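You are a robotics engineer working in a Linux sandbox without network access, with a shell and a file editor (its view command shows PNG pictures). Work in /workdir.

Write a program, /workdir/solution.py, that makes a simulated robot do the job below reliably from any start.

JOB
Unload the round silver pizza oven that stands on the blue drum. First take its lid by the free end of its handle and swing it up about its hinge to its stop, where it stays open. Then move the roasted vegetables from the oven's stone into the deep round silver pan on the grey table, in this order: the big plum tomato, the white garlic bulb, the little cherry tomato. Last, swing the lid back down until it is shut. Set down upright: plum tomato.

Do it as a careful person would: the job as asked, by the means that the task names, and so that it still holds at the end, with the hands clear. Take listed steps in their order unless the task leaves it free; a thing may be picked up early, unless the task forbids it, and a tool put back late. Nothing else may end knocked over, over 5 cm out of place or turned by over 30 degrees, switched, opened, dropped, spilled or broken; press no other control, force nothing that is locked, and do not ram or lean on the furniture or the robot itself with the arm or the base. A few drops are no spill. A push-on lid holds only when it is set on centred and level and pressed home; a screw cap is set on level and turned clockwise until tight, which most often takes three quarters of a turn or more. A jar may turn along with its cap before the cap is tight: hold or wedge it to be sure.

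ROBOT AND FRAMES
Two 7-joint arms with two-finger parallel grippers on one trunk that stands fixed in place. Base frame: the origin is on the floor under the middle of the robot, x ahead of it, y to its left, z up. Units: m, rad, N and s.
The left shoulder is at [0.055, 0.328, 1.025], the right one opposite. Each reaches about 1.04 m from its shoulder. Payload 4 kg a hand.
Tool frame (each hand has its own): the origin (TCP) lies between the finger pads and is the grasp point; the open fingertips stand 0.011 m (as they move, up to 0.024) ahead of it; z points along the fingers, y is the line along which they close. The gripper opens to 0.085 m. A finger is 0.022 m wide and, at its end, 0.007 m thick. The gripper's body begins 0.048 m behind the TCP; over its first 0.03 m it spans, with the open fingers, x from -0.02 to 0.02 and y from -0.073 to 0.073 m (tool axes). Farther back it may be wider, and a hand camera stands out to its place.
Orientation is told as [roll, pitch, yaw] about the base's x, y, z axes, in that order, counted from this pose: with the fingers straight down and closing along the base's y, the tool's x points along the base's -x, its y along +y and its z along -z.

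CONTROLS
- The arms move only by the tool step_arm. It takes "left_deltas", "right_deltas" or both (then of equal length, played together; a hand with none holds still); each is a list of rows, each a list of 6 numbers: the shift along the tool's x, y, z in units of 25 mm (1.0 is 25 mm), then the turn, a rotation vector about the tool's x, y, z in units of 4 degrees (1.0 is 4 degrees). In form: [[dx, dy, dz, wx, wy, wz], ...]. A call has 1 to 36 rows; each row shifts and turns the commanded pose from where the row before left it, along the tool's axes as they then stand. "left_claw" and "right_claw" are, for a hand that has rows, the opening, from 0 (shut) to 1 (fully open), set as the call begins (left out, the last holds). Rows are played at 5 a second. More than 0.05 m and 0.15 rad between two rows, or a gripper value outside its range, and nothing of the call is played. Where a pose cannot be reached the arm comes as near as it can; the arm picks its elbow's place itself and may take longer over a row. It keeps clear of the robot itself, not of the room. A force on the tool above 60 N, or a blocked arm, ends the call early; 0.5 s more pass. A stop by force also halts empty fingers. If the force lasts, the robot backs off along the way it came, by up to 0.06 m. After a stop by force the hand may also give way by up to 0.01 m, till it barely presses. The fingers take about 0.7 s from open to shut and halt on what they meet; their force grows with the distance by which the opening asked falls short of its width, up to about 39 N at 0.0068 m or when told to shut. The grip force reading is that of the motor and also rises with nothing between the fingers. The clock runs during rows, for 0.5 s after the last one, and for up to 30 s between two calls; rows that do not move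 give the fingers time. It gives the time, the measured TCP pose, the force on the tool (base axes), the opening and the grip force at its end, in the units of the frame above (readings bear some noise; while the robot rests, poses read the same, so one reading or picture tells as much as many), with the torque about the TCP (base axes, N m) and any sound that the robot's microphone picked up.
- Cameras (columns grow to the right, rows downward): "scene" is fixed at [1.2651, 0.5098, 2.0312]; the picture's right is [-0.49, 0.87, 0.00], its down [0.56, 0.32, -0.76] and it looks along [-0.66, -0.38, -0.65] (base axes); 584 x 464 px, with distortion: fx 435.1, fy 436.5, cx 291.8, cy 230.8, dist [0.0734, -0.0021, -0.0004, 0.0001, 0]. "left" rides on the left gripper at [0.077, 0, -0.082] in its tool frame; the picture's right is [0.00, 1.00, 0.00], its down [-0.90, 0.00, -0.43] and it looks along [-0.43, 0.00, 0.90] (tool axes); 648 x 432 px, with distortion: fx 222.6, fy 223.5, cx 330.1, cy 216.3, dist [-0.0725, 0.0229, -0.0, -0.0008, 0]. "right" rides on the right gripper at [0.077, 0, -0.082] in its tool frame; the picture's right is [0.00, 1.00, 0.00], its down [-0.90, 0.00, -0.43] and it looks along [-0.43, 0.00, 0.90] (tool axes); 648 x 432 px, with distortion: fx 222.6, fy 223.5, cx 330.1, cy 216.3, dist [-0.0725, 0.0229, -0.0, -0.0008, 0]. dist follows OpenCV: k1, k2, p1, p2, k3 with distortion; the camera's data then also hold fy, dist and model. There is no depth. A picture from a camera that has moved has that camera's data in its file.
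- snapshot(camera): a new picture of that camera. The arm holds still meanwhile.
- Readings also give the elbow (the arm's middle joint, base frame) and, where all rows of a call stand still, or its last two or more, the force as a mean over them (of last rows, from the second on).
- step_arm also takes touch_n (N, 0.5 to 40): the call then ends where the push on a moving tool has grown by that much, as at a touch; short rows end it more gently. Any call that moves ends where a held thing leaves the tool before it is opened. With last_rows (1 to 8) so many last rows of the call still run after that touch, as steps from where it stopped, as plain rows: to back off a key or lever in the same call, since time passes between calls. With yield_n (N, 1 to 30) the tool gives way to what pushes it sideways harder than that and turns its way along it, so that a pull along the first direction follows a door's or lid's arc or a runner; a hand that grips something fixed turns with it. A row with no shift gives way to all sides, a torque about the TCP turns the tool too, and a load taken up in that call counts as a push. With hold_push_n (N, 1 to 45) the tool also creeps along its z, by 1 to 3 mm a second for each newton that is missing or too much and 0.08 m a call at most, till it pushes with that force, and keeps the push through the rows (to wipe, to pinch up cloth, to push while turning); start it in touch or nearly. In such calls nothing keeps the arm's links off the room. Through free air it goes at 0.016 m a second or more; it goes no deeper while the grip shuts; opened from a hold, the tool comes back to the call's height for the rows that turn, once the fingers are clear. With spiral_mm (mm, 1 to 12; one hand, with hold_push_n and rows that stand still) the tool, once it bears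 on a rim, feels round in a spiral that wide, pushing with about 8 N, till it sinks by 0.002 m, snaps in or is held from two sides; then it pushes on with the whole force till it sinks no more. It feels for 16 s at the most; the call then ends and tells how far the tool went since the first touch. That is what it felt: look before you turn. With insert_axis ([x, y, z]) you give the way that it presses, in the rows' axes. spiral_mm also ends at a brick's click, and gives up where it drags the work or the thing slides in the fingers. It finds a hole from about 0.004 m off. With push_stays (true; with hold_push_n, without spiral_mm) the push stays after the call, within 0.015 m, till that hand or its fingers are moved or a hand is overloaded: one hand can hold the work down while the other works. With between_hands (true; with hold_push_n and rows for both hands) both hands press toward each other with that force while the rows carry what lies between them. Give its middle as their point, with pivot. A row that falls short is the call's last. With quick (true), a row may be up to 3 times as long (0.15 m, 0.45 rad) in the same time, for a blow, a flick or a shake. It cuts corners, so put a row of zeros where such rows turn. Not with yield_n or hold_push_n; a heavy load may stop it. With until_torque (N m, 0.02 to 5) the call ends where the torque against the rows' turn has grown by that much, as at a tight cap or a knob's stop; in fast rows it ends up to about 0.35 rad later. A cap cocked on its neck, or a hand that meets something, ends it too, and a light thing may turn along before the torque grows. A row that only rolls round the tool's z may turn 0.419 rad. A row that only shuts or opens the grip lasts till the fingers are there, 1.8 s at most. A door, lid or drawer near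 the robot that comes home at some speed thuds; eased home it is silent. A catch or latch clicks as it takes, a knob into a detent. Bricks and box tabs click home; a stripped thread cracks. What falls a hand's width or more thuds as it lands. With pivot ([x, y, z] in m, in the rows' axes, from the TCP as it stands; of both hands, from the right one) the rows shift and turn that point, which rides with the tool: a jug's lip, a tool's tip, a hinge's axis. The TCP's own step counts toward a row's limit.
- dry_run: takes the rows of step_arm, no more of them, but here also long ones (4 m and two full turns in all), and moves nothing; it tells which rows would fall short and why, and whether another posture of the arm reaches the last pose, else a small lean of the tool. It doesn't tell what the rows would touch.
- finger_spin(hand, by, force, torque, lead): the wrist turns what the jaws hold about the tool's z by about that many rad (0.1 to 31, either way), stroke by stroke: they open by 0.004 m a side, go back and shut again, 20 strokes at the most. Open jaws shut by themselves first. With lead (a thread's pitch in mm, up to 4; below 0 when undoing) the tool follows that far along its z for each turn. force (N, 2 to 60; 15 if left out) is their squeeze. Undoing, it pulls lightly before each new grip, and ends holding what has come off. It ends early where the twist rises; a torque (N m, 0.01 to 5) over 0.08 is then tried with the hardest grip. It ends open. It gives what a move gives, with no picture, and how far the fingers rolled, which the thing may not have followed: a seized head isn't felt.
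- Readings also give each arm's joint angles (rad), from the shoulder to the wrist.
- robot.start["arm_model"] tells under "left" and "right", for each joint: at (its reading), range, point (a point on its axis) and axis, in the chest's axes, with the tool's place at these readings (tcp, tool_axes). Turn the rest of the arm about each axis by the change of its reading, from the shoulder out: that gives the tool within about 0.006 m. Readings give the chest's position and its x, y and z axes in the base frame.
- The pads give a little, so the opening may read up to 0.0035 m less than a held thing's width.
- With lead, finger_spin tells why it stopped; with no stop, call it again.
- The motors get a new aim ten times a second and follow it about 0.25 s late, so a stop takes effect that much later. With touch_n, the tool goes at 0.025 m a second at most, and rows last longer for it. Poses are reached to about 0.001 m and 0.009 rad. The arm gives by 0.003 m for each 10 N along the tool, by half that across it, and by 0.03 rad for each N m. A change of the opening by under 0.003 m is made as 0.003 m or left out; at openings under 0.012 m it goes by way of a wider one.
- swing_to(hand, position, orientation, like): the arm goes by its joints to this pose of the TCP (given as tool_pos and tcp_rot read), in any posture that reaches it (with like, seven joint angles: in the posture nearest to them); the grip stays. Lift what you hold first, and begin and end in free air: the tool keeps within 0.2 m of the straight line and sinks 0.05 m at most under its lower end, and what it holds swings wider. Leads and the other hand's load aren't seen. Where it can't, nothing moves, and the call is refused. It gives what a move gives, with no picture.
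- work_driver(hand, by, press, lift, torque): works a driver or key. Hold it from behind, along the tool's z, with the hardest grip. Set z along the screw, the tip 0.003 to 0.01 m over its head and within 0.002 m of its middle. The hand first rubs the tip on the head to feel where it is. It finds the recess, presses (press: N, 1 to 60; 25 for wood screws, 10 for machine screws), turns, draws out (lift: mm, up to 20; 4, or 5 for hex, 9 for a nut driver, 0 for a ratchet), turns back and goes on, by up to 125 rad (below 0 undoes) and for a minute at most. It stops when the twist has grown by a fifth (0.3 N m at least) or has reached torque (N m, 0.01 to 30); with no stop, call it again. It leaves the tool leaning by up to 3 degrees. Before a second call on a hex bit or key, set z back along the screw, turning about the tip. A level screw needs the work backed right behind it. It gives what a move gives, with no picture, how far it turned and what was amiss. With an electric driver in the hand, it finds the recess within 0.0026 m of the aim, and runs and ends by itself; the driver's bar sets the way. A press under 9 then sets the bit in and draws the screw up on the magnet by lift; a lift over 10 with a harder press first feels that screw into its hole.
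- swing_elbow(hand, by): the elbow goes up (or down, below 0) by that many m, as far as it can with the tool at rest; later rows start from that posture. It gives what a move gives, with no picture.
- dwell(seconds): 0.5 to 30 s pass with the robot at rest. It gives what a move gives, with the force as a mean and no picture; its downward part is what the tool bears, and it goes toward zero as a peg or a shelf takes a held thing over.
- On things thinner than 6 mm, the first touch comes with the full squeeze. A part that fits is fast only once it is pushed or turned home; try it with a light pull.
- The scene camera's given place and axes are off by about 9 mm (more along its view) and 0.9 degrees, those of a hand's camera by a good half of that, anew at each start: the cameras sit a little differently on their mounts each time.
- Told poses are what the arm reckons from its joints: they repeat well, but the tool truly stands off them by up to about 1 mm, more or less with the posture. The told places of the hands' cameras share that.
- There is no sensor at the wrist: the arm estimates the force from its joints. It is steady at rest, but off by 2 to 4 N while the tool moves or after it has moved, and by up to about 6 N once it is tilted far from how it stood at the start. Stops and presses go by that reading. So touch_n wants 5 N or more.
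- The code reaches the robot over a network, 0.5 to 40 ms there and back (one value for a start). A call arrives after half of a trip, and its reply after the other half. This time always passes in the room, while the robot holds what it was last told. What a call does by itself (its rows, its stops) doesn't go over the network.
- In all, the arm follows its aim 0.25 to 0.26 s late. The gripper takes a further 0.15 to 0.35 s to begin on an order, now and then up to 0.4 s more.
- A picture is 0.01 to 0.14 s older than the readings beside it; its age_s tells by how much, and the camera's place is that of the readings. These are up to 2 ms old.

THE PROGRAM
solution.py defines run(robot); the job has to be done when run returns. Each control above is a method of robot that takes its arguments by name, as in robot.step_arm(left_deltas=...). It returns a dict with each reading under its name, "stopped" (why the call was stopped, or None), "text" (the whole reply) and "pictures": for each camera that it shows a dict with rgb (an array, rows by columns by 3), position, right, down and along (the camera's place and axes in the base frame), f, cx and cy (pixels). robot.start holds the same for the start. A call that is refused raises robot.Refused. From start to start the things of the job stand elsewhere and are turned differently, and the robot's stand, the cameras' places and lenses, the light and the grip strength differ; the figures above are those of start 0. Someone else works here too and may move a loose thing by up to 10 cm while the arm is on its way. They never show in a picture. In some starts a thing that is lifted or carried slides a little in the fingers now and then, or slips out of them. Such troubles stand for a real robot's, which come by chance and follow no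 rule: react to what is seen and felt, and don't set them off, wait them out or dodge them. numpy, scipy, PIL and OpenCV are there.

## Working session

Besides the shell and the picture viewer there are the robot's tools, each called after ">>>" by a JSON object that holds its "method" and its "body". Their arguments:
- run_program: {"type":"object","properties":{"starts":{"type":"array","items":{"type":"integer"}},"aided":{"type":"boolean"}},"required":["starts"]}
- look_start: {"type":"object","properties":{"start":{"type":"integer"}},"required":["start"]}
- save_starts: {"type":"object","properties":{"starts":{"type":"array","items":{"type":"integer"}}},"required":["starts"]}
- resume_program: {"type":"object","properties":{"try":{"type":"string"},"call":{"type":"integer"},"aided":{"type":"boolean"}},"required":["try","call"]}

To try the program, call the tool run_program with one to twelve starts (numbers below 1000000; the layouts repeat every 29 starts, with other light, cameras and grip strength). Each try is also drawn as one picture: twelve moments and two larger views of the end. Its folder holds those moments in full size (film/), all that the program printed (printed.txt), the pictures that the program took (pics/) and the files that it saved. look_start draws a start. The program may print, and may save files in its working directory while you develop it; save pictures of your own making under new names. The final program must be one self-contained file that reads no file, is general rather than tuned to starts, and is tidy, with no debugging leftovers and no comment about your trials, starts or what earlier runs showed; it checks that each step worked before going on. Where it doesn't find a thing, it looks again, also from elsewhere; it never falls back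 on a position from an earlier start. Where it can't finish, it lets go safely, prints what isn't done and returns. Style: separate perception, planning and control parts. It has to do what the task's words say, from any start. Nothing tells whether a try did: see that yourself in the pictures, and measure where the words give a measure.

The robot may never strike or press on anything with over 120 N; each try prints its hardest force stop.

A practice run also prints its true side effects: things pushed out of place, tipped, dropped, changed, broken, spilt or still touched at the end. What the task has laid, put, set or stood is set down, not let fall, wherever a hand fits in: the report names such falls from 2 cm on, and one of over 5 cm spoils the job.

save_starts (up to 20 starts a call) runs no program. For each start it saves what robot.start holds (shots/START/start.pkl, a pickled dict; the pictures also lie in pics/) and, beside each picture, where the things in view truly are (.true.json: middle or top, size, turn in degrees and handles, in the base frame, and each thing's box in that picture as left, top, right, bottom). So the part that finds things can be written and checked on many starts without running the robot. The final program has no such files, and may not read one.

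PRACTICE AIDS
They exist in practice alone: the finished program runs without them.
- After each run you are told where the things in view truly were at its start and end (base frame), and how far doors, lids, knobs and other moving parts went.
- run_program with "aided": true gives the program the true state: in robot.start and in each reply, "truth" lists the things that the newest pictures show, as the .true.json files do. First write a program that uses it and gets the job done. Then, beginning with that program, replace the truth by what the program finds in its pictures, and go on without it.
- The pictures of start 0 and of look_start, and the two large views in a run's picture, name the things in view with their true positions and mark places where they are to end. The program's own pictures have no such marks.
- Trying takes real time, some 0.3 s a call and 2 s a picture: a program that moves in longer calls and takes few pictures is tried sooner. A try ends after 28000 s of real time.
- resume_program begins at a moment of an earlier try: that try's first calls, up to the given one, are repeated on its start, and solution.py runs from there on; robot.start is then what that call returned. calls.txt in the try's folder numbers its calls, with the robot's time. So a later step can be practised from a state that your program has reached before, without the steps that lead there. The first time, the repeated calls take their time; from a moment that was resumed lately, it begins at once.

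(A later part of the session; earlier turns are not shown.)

```bash
cd /workdir; cat dev/p2_percep.py
```

```text
# ======================================================================================
# Perception
# ======================================================================================

# The hand camera as designed, and straight edges of one open finger (mm), in the tool frame.
# Walking along an edge, the picture is brighter on the right.
CAMERA_PLACE = np.array([0.077, 0.0, -0.082])
CAMERA_AXES = frame([-0.4305, 0.0, 0.9026], np.array([-1.0, 0.0, 0.0]))
FINGER_EDGES = 0.001 * np.array([
    [-10.8, 42.6, 7.3, -10.8, 42.4, -25.2], [7.2, 42.3, 9.4, -6.1, 42.5, 10.1],
    [11.7, 43.5, -26.6, 11.3, 43.7, 5.7], [11.5, 48.7, -4.9, 11.5, 48.7, -26.4],
    [9.1, 44.9, 9.0, 9.2, 42.7, 9.0], [7.3, 55.6, -24.1, 7.0, 55.9, -4.2],
    [10.9, 47.9, -27.4, 10.9, 44.4, -27.2], [9.0, 64.2, -35.0, 8.8, 58.7, -32.8],
    [12.0, 72.3, -50.8, 13.7, 71.8, -41.3], [11.1, 73.6, -37.5, 11.2, 71.5, -35.6],
    [11.0, 14.6, -49.6, 11.0, 8.7, -49.5]]).reshape(-1, 2, 3)
FINGER_OUTLINE = 0.001 * np.array([
    [13, 41, 12], [13, 52, 12], [9, 60, -4], [9, 62, -25], [13, 78, -34], [13, 78, -58],
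    [-12, 22, -58], [-12, 40, -30], [-12, 40, 12]])
FULL_GAP = 0.085
LOOKING_DOWN = np.diag([1.0, -1.0, -1.0])
SLANT = np.array([0.8, 0.53, -0.28])     # a direction that no axis of interest runs along
DBG, DBG2 = [], []


class View:
    """A picture with its camera. `axes` has the columns right, down and along."""

    def __init__(self, picture, gap=None):
        self.rgb = np.asarray(picture["rgb"])
        self.size = np.array(self.rgb.shape[1::-1])
        self.position = np.array(picture["position"], float)
        self.axes = Rotation.from_matrix(
            np.column_stack([picture[k] for k in ("right", "down", "along")])).as_matrix()
        self.focal = np.array([picture["f"], picture.get("fy", picture["f"])])
        self.middle = np.array([picture["cx"], picture["cy"]])
        self.distortion = np.array(picture.get("dist", np.zeros(5)), float)
        self.gap = gap
        self.tone = np.sqrt(self.rgb.astype(np.float32) + 4.0)
        self.smooth = cv2.GaussianBlur(self.tone, (0, 0), 0.8)
        self.hidden = np.zeros(self.rgb.shape[:2], np.uint8)

    def placed(self, position, axes):
        other = copy.copy(self)
        other.position, other.axes = position, axes
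        return other

    def corrected(self, mount):
        """The view with its camera shifted and turned by `mount`, in the camera's own axes."""
        return self.placed(self.position + self.axes @ mount[:3],
                           self.axes @ Rotation.from_rotvec(mount[3:]).as_matrix())

    def on_hand(self, mount):
        """The corrected view of a hand camera, with the fingers marked as hiding the scene."""
        view = self.corrected(mount)
        view.hidden = np.zeros_like(self.hidden)
        inside = self.placed(CAMERA_PLACE, CAMERA_AXES).corrected(mount)
        closing = FULL_GAP - min(self.gap, FULL_GAP)
        drawn_in = np.array([0.0, -closing / 2, 0.013 * np.sqrt(closing / FULL_GAP)])
        for side in (1, -1):
            outline = inside.project((FINGER_OUTLINE + drawn_in) * [1, side, 1])
            cv2.fillPoly(view.hidden, [outline.round().astype(np.int32)], 1)
        view.hidden[int(inside.project(np.array([0.013, 0.0, -0.048]))[1]):] = 1
        return view

    def redrawn(self, centre, reach, pixel, axes=LOOKING_DOWN):
        """The surroundings of a point as an ideal camera with these axes would see them from here."""
        half = int(reach / pixel)
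        steps = (np.arange(4 * half + 2) / 2 - 0.25 - half) * pixel
        points = centre + steps[None, :, None] * axes[:, 0] + steps[:, None, None] * axes[:, 1]
        local = (centre - self.position) @ axes / pixel
        rgb = cv2.resize(sample(self.rgb.astype(np.float32), self.project(points)), None, fx=0.5, fy=0.5,
                         interpolation=cv2.INTER_AREA)
        view = View(dict(rgb=rgb, position=self.position, right=axes[:, 0], down=axes[:, 1], along=axes[:, 2],
                         f=local[2], cx=half - local[0], cy=half - local[1]))
        points = points[::2, ::2]
        view.hidden[:] = ~self.shows(points) | (unit(points - self.position) @ axes[:, 2] < 0.35)
        return view

    def without(self, outline):
        """The view with whatever lies inside the outline marked as hidden."""
        view = copy.copy(self)
        view.hidden = self.hidden.copy()
        if np.all(self.depth(outline) > 0.02):
            cv2.fillConvexPoly(view.hidden, cv2.convexHull(self.project(outline).round().astype(np.int32)), 1)
        return view

    def depth(self, points):
        return (points - self.position) @ self.axes[:, 2]

    def project(self, points):
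        local = (points - self.position) @ self.axes
        flat = np.clip(local[..., :2] / np.maximum(local[..., 2:], 1e-3), -3.0, 3.0)
        x, y = flat[..., 0], flat[..., 1]
        r2 = x * x + y * y
        k1, k2, p1, p2, k3 = self.distortion
        gain = 1 + r2 * (k1 + r2 * (k2 + r2 * k3))
        bent = np.stack([x * gain + 2 * p1 * x * y + p2 * (r2 + 2 * x * x),
                         y * gain + 2 * p2 * x * y + p1 * (r2 + 2 * y * y)], axis=-1)
        return bent * self.focal + self.middle

    def rays(self, pixels):
        pixels = np.asarray(pixels, float)
        flat = cv2.undistortPointsIter(
            ((pixels - self.middle) / self.focal).reshape(-1, 1, 2), np.eye(3), self.distortion,
            None, None, (cv2.TERM_CRITERIA_COUNT, 20, 0)).reshape(pixels.shape)
        return unit(flat @ self.axes[:, :2].T + self.axes[:, 2])

    def at_height(self, pixels, height):
        rays = self.rays(pixels)
        return self.position + rays * (height - self.position[2]) / rays[..., 2:]

    def shows(self, points, margin=3):
        pixels = self.project(points)
        inside = np.all((pixels > margin) & (pixels < self.size - 1 - margin), axis=-1)
        return inside & (self.depth(points) > 0.03) & (pick(self.hidden, pixels) == 0)


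def pick(image, pixels):
    """The values of the nearest pixels."""
    columns = np.clip(pixels[..., 0] + 0.5, 0, image.shape[1] - 1).astype(int)
    rows = np.clip(pixels[..., 1] + 0.5, 0, image.shape[0] - 1).astype(int)
    return image[rows, columns]


def sample(image, pixels):
    """Interpolated values at a two-dimensional array of pixels."""
    return cv2.remap(image, pixels.astype(np.float32), None, cv2.INTER_LINEAR,
                     borderMode=cv2.BORDER_REPLICATE)


def normals_of(pixels):
    """Unit normals, to the right of the way, of curves given as pixels along axis -2."""
    way = unit(np.gradient(pixels, axis=-2))
    return np.stack([-way[..., 1], way[..., 0]], axis=-1)


def edge_field(view, blur, spread=0.01, faint=0.3):
    """Per pixel, the edge's strength (0 to 1) times the cosine and sine of twice its angle."""
    tone = cv2.GaussianBlur(view.tone, (0, 0), blur)
    gx, gy = cv2.Scharr(tone, cv2.CV_32F, 1, 0) / 32, cv2.Scharr(tone, cv2.CV_32F, 0, 1) / 32
    double = cv2.GaussianBlur(np.stack([(gx * gx - gy * gy).sum(-1), (2 * gx * gy).sum(-1)], axis=-1), (0, 0), spread)
    return double / (np.linalg.norm(double, axis=-1, keepdims=True) + (faint / blur) ** 2)


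def edge_agreement(edges, pixels):
    """How well each point of curves in the picture runs along an edge, from -1 to 1."""
    normal, edge = normals_of(pixels), pick(edges, pixels)
    return (edge[..., 0] * (normal[..., 0] ** 2 - normal[..., 1] ** 2)
            + edge[..., 1] * 2 * normal[..., 0] * normal[..., 1])


def edge_votes(view, edges, curves):
    """Each point's vote that the curves lie on clear edges, and which points are in view."""
    vote, shown = edge_agreement(edges, view.project(curves)), view.shows(curves)
    return np.where(vote > 0, vote ** 3, vote / 3) * shown, shown


def nearest_edges(view, pixels, normals, reach, signed):
    """For each pixel the offset along its normal to the likeliest edge, and that edge's contrast."""
    offsets = np.arange(-reach - 1.0, reach + 1.01, 0.25)
    line = sample(view.smooth, pixels[:, None] + offsets[:, None] * normals[:, None])
    step = line[:, 6:] - line[:, :-6]
    contrast = step.sum(-1) / np.sqrt(3) if signed else np.linalg.norm(step, axis=-1)
    before, here, after = contrast[:, :-2], contrast[:, 1:-1], contrast[:, 2:]
    peak = here * ((here >= before) & (here > after))
    offsets = offsets[4:-4]
    best = np.argmax(np.minimum(peak, 2.0) * np.exp(-(offsets / reach) ** 2), axis=1)
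    rows = np.arange(len(best))
    bend = np.minimum(before + after - 2 * here, -1e-6)[rows, best]
    return offsets[best] + 0.125 * (before - after)[rows, best] / bend, peak[rows, best]


def fit_edges(model, guess, spread, reaches, signed=False):
    """Adjust parameters until the model's curves lie on the pictures' edges.

    model(parameters) gives a list of (view, curve); `spread` is how far each parameter may be
    off its guess. Returns the parameters and, per curve, the counts (on an edge, in view).
    """
    guess, spread = np.asarray(guess, float), np.asarray(spread, float)
    best = guess.copy()
    for reach in reaches:
        matches, shown = [], []
        for view, curve in model(best):
            pixels = view.project(curve)
            normals = normals_of(pixels)
            offset, contrast = nearest_edges(view, pixels, normals, reach, signed)
            shown.append(view.shows(curve))
            good = shown[-1] & (contrast > 0.25)
            matches.append((good, (pixels + offset[:, None] * normals)[good], normals[good]))

        def misses(parameters):
            return [np.sum((view.project(curve[good]) - edge) * normals, axis=1)
                    for (view, curve), (good, edge, normals) in zip(model(parameters), matches)]

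        def residuals(parameters):
            miss = np.concatenate(misses(parameters)) / (reach / 4)
            return np.concatenate([np.sign(miss) * np.sqrt(np.log1p(miss ** 2)),
                                   (parameters - guess) / spread])

        best = least_squares(residuals, best, x_scale=spread, max_nfev=15).x
    return best, np.array([(np.sum(np.abs(miss) < 1.0), np.sum(seen))
                           for miss, seen in zip(misses(best), shown)])


def support(counts, least=1):
    """The share of the points in view that lie on an edge."""
    found, shown = counts.sum(axis=0)
    return found / max(shown, least)


# ---- outlines of the things, as a camera at `eye` sees them ----

def circle(centre, radius, height, count=120, start=0.0, sweep=2 * np.pi):
    angles = np.asarray(start)[..., None] + np.asarray(sweep)[..., None] * np.arange(count) / count
    return level(centre, height)[..., None, :] + radius * heading(angles)


def near_arc(centre, radius, height, eye, count):
    """The part of a circle on an upright cylinder that faces the camera."""
    way = eye - centre
    half = 0.9 * np.arccos(np.clip(radius / flat_distance(eye, centre), 0.0, 0.9))
    return circle(centre, radius, height, count, np.arctan2(way[..., 1], way[..., 0]) - half, 2 * half)


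def dome_outline(centre, eye, count):
    """Where the rounded shoulder of the shut lid stands against what is behind it."""
    way = eye - centre
    distance = np.maximum(flat_distance(eye, centre), 1e-3)[..., None]
    rise = eye[2] - LID_SHOULDER_HEIGHT
    side = np.arccos(np.minimum(LID_RADIUS / distance, 1.0))
    over = rise > LID_ROUNDING
    share = np.linspace(0.0, 1.0, count)
    around = side + share * (2 * np.pi - 2 * side) if over else (2 * share - 1) * side
    out = distance * np.cos(around) - LID_SHOULDER_RADIUS
    lean = np.arccos(np.minimum(LID_ROUNDING / np.hypot(out, rise), 1.0))
    slope = np.arctan2(rise, out) + (-lean if over else lean)
    radial = heading(np.arctan2(way[..., 1], way[..., 0])[..., None] + around)
    return (level(centre, LID_SHOULDER_HEIGHT)[..., None, :]
            + (LID_SHOULDER_RADIUS + LID_ROUNDING * np.cos(slope))[..., None] * radial
            + LID_ROUNDING * np.sin(slope)[..., None] * UP)


def cylinder_outline(start, end, radius, eye, count=24):
    """The two sides and the two end rims of a cylinder."""
    axis = unit(end - start)
    off = eye - start - axis * ((eye - start) @ axis)
    towards = unit(off)
    across = np.cross(axis, towards)
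    side = np.arccos(min(radius / max(np.linalg.norm(off), 1e-6), 1.0))
    curves = [np.linspace(start, end, count) + radius * (np.cos(side) * towards + sign * np.sin(side) * across)
              for sign in (1, -1)]
    for point, outward in ((start, -axis), (end, axis)):
        sweep = np.pi if (eye - point) @ outward > 0 else side
        angles = np.linspace(-sweep, sweep, count)[:, None] * 0.92
        curves.append(point + radius * (np.cos(angles) * towards + np.sin(angles) * across))
    return curves


def handle_outline(oven, angle, eye):
    return cylinder_outline(oven.lid_point(HANDLE_ROOT, angle), oven.lid_point(HANDLE_END, angle),
                            HANDLE_RADIUS, eye)


def label_outline(oven, scale=1.0):
    around = np.linspace(0.0, 2 * np.pi, 60)
    rise = LABEL_HEIGHT + scale * LABEL_HALF_HEIGHT * np.sin(around)
    return oven.point(BODY_RADIUS * heading(scale * LABEL_HALF_ANGLE * np.cos(around)) + np.outer(rise, UP))


def shut_lid_outline(centre, eye, count=60):
    return [dome_outline(centre, eye, count),
            near_arc(centre, LID_RIM_RADIUS, LID_RIM_HEIGHT, eye, count // 2)]


# ---- the hand cameras ----

def calibrate_mount(views):
    """How a hand's camera sits on its mount, from the open fingers in its own pictures."""
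    views = [view.placed(CAMERA_PLACE, CAMERA_AXES) for view in views]
    share = np.linspace(0.0, 1.0, 12)[:, None]
    finger = FINGER_EDGES[:, :1] + share * (FINGER_EDGES[:, 1:] - FINGER_EDGES[:, :1])
    curves = np.concatenate([finger, finger[:, ::-1] * [1, -1, 1]])
    steps = np.arange(-0.016, 0.0161, 0.0008)
    shifts = np.stack(np.meshgrid(steps, steps, 1.5 * steps[::2]), axis=-1).reshape(-1, 3)
    pixels = views[0].project(curves[:, 1::3] - (shifts @ CAMERA_AXES.T)[:, None, None])
    normals = normals_of(views[0].project(curves))[:, 1::3]
    votes = 0.0
    for view in views:
        grey = cv2.GaussianBlur(view.tone.mean(axis=2), (0, 0), 1.3)
        slope = np.stack(np.gradient(grey)[::-1], axis=-1)
        slope /= np.linalg.norm(slope, axis=-1, keepdims=True) + 0.15
        votes = votes + np.sum(pick(slope, pixels) * normals, axis=(1, 2, 3))

    def model(mount):
        return [(seen, curve) for seen in (view.corrected(mount) for view in views) for curve in curves]

    guess = np.concatenate([shifts[np.argmax(votes)], np.zeros(3)])
    return fit_edges(model, guess, [0.005] * 3 + [0.008] * 3, (3, 2, 1.5), signed=True)[0]


# ---- the oven ----

def colour_maps(view):
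    """Per pixel, from 0 to 1: how far from grey, how blue and how red."""
    r, g, b = np.moveaxis(cv2.GaussianBlur(view.rgb, (0, 0), 1.2).astype(np.float32) + 6, -1, 0)
    most, least = np.maximum(np.maximum(r, g), b), np.minimum(np.minimum(r, g), b)
< truncated lines 308-360 >
... centre) @ oven.front > BODY_RADIUS:
            scores[index] += np.mean(pick(red, view.project(label)) * view.shows(label))
        sleeve = np.array(handle_outline(oven, 0.0, view.position))
        slack = floor_grid(np.zeros(3), 0.008, 0.004)[:, None, None]
        votes, _ = edge_votes(view, edges, sleeve + slack)
        bright = np.median(pick(grey, view.project(sleeve[:2].mean(axis=0) + slack[:, 0])), axis=1) / np.median(grey)
        scores[index] += 1.5 * np.max(np.prod(np.clip(votes[:, :2].mean(axis=2) + 0.1, 0, 1), axis=1) ** 0.5
                                      * (0.6 + 0.4 * votes[:, 3].mean(axis=1)) * np.clip(bright, 0, 1.2) ** 2 / 1.44)
    return scores


def spot_oven(view):
    """Likely places of the shut oven in one picture, as (score, oven), the best first."""
    centres = floor_grid(np.array([0.3, 0.0, 0.0]), 1.2, 0.012)
    centres = centres[(flat_distance(centres, np.zeros(3)) > 0.45) & (flat_distance(centres, np.zeros(3)) < 1.4)]
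    centres = centres[view.shows(level(centres, LID_TOP), margin=-150)]
    if not len(centres):
        return []
    yaws, found = np.radians(np.arange(0.0, 360.0, 1.5)), []
    for centre, _ in best_places(centres, lid_scores(view, centres, 2.0), 0.1, 3):
        near = floor_grid(centre, 0.015, 0.003)
        centre, score = best_places(near, lid_scores(view, near, 1.2), 0.0, 1)[0]
        facing = facing_scores(view, centre, yaws)
        for way, fits in best_places(heading(yaws), facing, 0.3, 2):
            found.append((score + 0.3 * fits, Oven(centre[0], centre[1], np.arctan2(way[1], way[0]))))
    return sorted(found, key=lambda entry: -entry[0])



def oven_outlines(oven, angle, eye):
    """The lid's two outlines, the handle's four and, where it faces the camera, the label's."""
    shut_eye = oven.swung(eye, -angle)
    lid = shut_lid_outline(oven.centre, shut_eye, 90)
    if shut_eye[2] < LID_RIM_HEIGHT - 0.02:
        lid[1] = circle(oven.centre, LID_RIM_RADIUS, LID_RIM_HEIGHT, 45)
    facing = (eye - oven.centre) @ oven.front > BODY_RADIUS + 0.08
    return ([oven.swung(curve, angle) for curve in lid] + handle_outline(oven, angle, eye)
            + [label_outline(oven) if facing else np.tile(eye, (60, 1))])


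def lid_support(counts):
    """How well the lid and how well its handle are borne out, from the counts of `oven_outlines`."""
    counts = counts.reshape(-1, 7, 2).sum(axis=0)
    return support(counts[:2], 80), support(counts[2:6], 80)


def find_shut_oven(views, guess):
    """The shut oven near the guess, in hand cameras' views of its front; None if it isn't there."""
    def model(place):
        return [(view, curve) for view in views for curve in oven_outlines(Oven(*place), 0.0, view.position)]

    centres = floor_grid(guess.centre, 0.08, 0.004)
    yaws = guess.place[2] + np.radians(np.arange(-12.0, 12.1, 0.5))
    fits = []
    for centre, _ in best_places(centres, sum(lid_scores(view, centres, 1.6) for view in views), 0.02, 2):
        for way, _ in best_places(heading(yaws), sum(facing_scores(view, centre, yaws) for view in views), 0.015, 3):
            place, counts = fit_edges(model, [*centre[:2], np.arctan2(way[1], way[0])], [0.01, 0.01, 0.03], (5, 3, 2))
            fits.append((*lid_support(counts), place))
    lid, handle, place = max(fits, key=lambda fit: fit[0] + fit[1])
    DBG[:] = lid, handle
    return Oven(*place) if lid > 0.45 and handle > 0.7 else None


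def find_handle_shift(view, oven, angle):
    """How far the handle stands off its expected place, where a close view shows that clearly."""
    def model(shift):
        return [(view, curve + shift) for curve in handle_outline(oven, angle, view.position - shift)]

    across = frame(oven.lid_point(HANDLE_END, angle) - view.position, view.axes[:, 1])
    shifts = floor_grid(np.zeros(3), 0.008, 0.0007) @ across.T
    curves = np.array(handle_outline(oven, angle, view.position))
    votes, _ = edge_votes(view, edge_field(view, 1.4), curves + shifts[:, None, None])
    likeliest = shifts[np.argmax(votes.mean(axis=(1, 2)) - 10 * np.linalg.norm(shifts, axis=1))]
    shift, counts = fit_edges(model, likeliest, [0.0007] * 3, (3, 2))
    DBG[:] = support(counts, 60),
    return shift if support(counts, 60) > 0.5 else np.zeros(3)


def find_lid_angle(views, oven, expected):
    """How far the lid stands open; None if the views don't show that clearly."""
    def model(values):
        return [(view, curve + values[1:]) for view in views
                for curve in oven_outlines(oven, values[0], view.position - values[1:])]

    angles = np.radians(np.arange(-0.4, 58.5, 0.2))
    slacks = floor_grid(np.zeros(3), 0.0045, 0.0015) @ np.swapaxes(turn(oven.hinge_axis, angles) @ oven.axes, 1, 2)
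    scores = np.zeros(slacks.shape[:2])
    for view in views:
        edges = edge_field(view, 1.6)
        for score, angle, shifts in zip(scores, angles, slacks):
            curves = oven_outlines(oven, angle, view.position)
            score += edge_votes(view, edges, curves[2:6] + shifts[:, None, None])[0].sum(axis=(1, 2))
            score += 0.3 * sum(edge_votes(view, edges, curve)[0].sum() for curve in curves[:2])
    fits = []
    for way, _ in best_places(heading(angles), scores.max(axis=1), 0.02, 4):
        index = np.argmax(heading(angles) @ way)
        values, counts = fit_edges(model, [angles[index], *slacks[index, np.argmax(scores[index])]],
                                   [0.003, 0.001, 0.001, 0.001], (3, 2))
        lid, handle = lid_support(counts)
        fits.append((handle + 0.5 * lid + 0.15 * (abs(values[0] - expected) < LID_TOLERANCE), values[0]))
    evidence, angle = max(fits)
    DBG[:] = evidence,
    return float(np.clip(angle, 0.0, LID_STOP)) if evidence > 0.66 else None


def climb(score, starts, axes, steps):
    """The best-scoring point near any of the starts, found on ever finer grids in the plane of the axes."""
    results = []
    for point in starts:
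        for step in steps:
            points = point + floor_grid(np.zeros(3), 3 * step, step) @ axes.T
            scores = score(points)
            point = points[np.argmax(scores)]
        results.append((scores.max(), point))
    return max(results, key=lambda result: result[0], default=(-np.inf, None))


def from_above(view, oven, centre, reach, pixel):
    """The level surroundings of a point, redrawn from above; what the oven covers counts as hidden."""
    above = view.redrawn(centre, reach, pixel)
    if centre[2] < STONE_HEIGHT and view.position[2] > FLANGE_HEIGHT + 0.02:
        return above.without(np.concatenate([circle(oven.centre, FLANGE_OUTER, FLANGE_HEIGHT),
                                             circle(oven.centre, BODY_RADIUS, centre[2])]))
    return above.without(circle(oven.centre, FLANGE_OUTER, centre[2])) if centre[2] < STONE_HEIGHT else above


# ---- the pan ----

def find_pan(view, oven, guess, reach):
    """The middle of the pan's rim within reach of the guess, or None."""
    if view.position[2] < PAN_RIM_HEIGHT + 0.04:
        return None
    above = from_above(view, oven, level(guess, PAN_RIM_HEIGHT), reach + PAN_RADIUS + 0.02, 0.002)

    def rings(centres):
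        return np.stack([circle(centres, PAN_RADIUS, PAN_RIM_HEIGHT, 72),
                         circle(centres, PAN_FLOOR_RADIUS, PAN_FLOOR, 72)], axis=-3)

    def scorer(blur):
        edges = edge_field(above, blur)
        return lambda centres: edge_votes(above, edges, rings(centres))[0].sum(axis=(-1, -2))

    centres = level(floor_grid(guess, reach, 0.006), PAN_RIM_HEIGHT)
    centres = centres[flat_distance(centres, oven.centre) > 0.33]
    starts = [centre for centre, _ in best_places(centres, scorer(1.8)(centres), 0.02, 3)]
    _, centre = climb(scorer(1.0), starts, np.eye(3), (0.002, 0.0007))
    votes, shown = edge_votes(above, edge_field(above, 1.0), rings(centre))
    DBG[:] = *(votes.sum(axis=1) / np.maximum(shown.sum(axis=1), 1)), shown.mean()
    return centre if shown.mean() > 0.33 and votes[0].sum() > 0.45 * shown[0].sum() else None


# ---- the vegetables ----

def body_outline(kind, centre, eye, scale=1.0, stem=UP, count=32):
    """Where a vegetable's body, made larger by `scale`, stands against what is behind it."""
    body = scale * frame(stem, SLANT) * [kind.radius, kind.radius, kind.half_height]
    sight = (eye - centre) @ np.linalg.inv(body).T
    inverse = 1 / np.maximum(np.linalg.norm(sight, axis=-1, keepdims=True), 1.01)
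    ring = circle(np.zeros(3), 1.0, 0.0, count) @ np.swapaxes(frame(sight, SLANT), -1, -2)
    return centre[..., None, :] + (np.sqrt(1 - inverse ** 2)[..., None] * ring
                                   + (inverse ** 2 * sight)[..., None, :]) @ body.T


def tomato_scorer(view, kind, least):
    """Scores centres by a red body that ends at the outline; `least` is the share that must be in view."""
    red = np.clip(7 * np.log(view.smooth[..., 0] / view.smooth[..., 1:].max(axis=2)) - 0.9, 0, 1)
    red = cv2.morphologyEx(red, cv2.MORPH_CLOSE, cv2.getStructuringElement(cv2.MORPH_ELLIPSE, (7, 7)))

    def score(centres):
        rings = [body_outline(kind, centres, view.position, scale) for scale in (0.6, 0.88, 1.12)]
        core, inner, outer = (sample(red, view.project(ring)) for ring in rings)
        shown = view.shows(rings[2])
        return (np.sum((0.25 * core + 0.75 * inner - outer) * shown, axis=1)
                / np.maximum(shown.sum(axis=1), least * shown.shape[1]))
    return score


def garlic_scorer(view, kind, least):
    """Scores centres by a round, pale body with creases that is tinted otherwise than its ground."""
    light, tone = cv2.GaussianBlur(np.log(view.rgb + 8.0), (0, 0), 0.8), view.smooth.mean(axis=2)
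    grey, tint = light.mean(axis=2), light[..., 0] - light[..., 2]
    creases = cv2.morphologyEx(tone, cv2.MORPH_BLACKHAT, np.ones((5, 5)))
    plain = view.hidden == 0
    tinted = np.clip((np.abs(tint - np.median(tint[plain])) - 0.05) / 0.15, 0, 1)
    creased = np.clip((creases - 2 * np.median(creases[plain])) / 0.15, 0, 1)
    red = cv2.dilate(colour_maps(view)[2], np.ones((7, 7)))
    edges = edge_field(view, 2.0, spread=1.0, faint=0.2)
    meridians = circle(np.zeros(3), 1.0, 0.0, 54)[:, None] * GARLIC_SECTION[:, :1] + UP * GARLIC_SECTION[:, 1:]

    def score(centres):
        *rings, outline, near = (body_outline(kind, centres, view.position, scale)
                                 for scale in (0.35, 0.6, 0.85, 1.0, 1.15))
        seen = view.shows(np.concatenate([*rings, near], axis=1)).mean(axis=1)
        inside, outline, near = (view.project(ring) for ring in (np.concatenate(rings, axis=1), outline, near))

        def contrast(image):
            return sample(image, inside).mean(axis=1) - sample(image, near).mean(axis=1)

        around = np.mean([sample(tone, view.project(centres[:, None] + ring)) for ring in meridians.swapaxes(0, 1)], 0)
        dips = np.minimum(np.roll(around, 2, axis=1), np.roll(around, -2, axis=1)) - around
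        return (1.9 * np.clip(dips / 0.1, 0, 1).mean(axis=1) + 0.45 * sample(creased, inside).mean(axis=1)
                + 0.35 * edge_agreement(edges, outline).mean(axis=1)
                + 0.45 * contrast(tinted) + 0.2 * np.clip(contrast(grey), -0.15, 0.25)
                - 2 * pick(red, inside).mean(axis=1) - 2 * np.maximum(least - seen, 0.0))
    return score


def scorer_for(view, kind, least):
    return (tomato_scorer if kind.red else garlic_scorer)(view, kind, least)


def find_on_ground(above, kind, ground, radius):
    """The score and the centre of the likeliest vegetable of a kind on a round, level ground."""
    centres = level(floor_grid(ground, radius, kind.radius / 4), ground[2] + kind.waist)
    centres = centres[(flat_distance(centres, ground) < radius - kind.radius / 2) & above.shows(centres)]
    if len(centres) < 20:
        return -np.inf, None
    score = scorer_for(above, kind, 0.9)
    starts = [centre for centre, _ in best_places(centres, score(centres), kind.radius / 2, 6)]
    return climb(score, starts, np.eye(3), (kind.radius / 14, 0.0005))


def with_stem(view, kind, centre):
    """The vegetable at this centre, with the way that its green stalk points if it has to stand upright."""
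    if not kind.upright:
        return Vegetable(kind, centre)
    ways = unit(np.random.default_rng(0).normal(size=(6000, 3)))
    skin = centre + kind.half_height * ways
    visible = view.shows(skin) & (np.sum(unit(view.position - skin) * ways, axis=1) > 0.25)
    red, green, blue = pick(view.smooth ** 2, view.project(skin)).T
    leafy = visible & (green > 0.9 * red) & (green > 1.15 * blue)
    DBG[:] = leafy.sum(), np.mean(visible[ways[:, 2] > 0.93])
    if leafy.sum() >= 15:
        return Vegetable(kind, centre, unit(np.median(ways[leafy], axis=0)))
    if unit(view.position - centre)[2] > 0.65 and np.mean(visible[ways[:, 2] > 0.93]) > 0.8:
        return Vegetable(kind, centre, -unit(ways[visible].mean(axis=0)))
    return Vegetable(kind, centre)


def find_vegetables(view, oven, grounds, kinds):
    """The vegetables that the view shows on the grounds, which are given as (middle, radius)."""
    aboves = [(from_above(view, oven, ground + 0.02 * UP, radius + 0.04, 0.0012), ground, radius)
              for ground, radius in grounds if kinds and view.position[2] > ground[2] + 0.06]
    found = {}
    for kind in sorted(kinds, key=lambda kind: (not kind.red, -kind.radius)):
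        score, centre = max((find_on_ground(above, kind, ground, radius) for above, ground, radius in aboves),
                            key=lambda result: result[0], default=(-np.inf, None))
        DBG2.append((kind, score, centre))
        if score > 0.6:
            found[kind] = with_stem(view, kind, centre)
            outline = body_outline(kind, centre, view.position, 1.15)
            aboves = [(above.without(outline), ground, radius) for above, ground, radius in aboves]
    return found


def find_held(view, kind, pose, offset):
    """The vegetable between the fingers; `offset` is where it is thought to be, in the tool frame."""
    expected = pose[0] + pose[1] @ offset
    close = view.redrawn(expected, 0.07, 0.0012, frame(expected - view.position, view.axes[:, 1]))
    likeness = scorer_for(close, kind, 0.5)

    def score(centres):
        return likeness(centres) - 6 * np.linalg.norm(centres - expected, axis=1)

    between = pose[1][:, [0, 2, 1]]
    centres = expected + floor_grid(np.zeros(3), 0.021, 0.003) @ between.T
    fit, centre = climb(score, centres[np.argsort(-score(centres))[:3]], between, (0.001, 0.0004))
    if fit < 0.4:
        return with_stem(view, kind, expected)

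    def model(shift):
        return [(view, body_outline(kind, centre + between @ shift, view.position, count=96))]

    shift, counts = fit_edges(model, np.zeros(3), [0.003, 0.003, 0.001], (4, 3, 2))
    DBG2.append((kind, support(counts), centre))
    return with_stem(view, kind, centre + between @ shift if support(counts) > 0.6 else centre)
```

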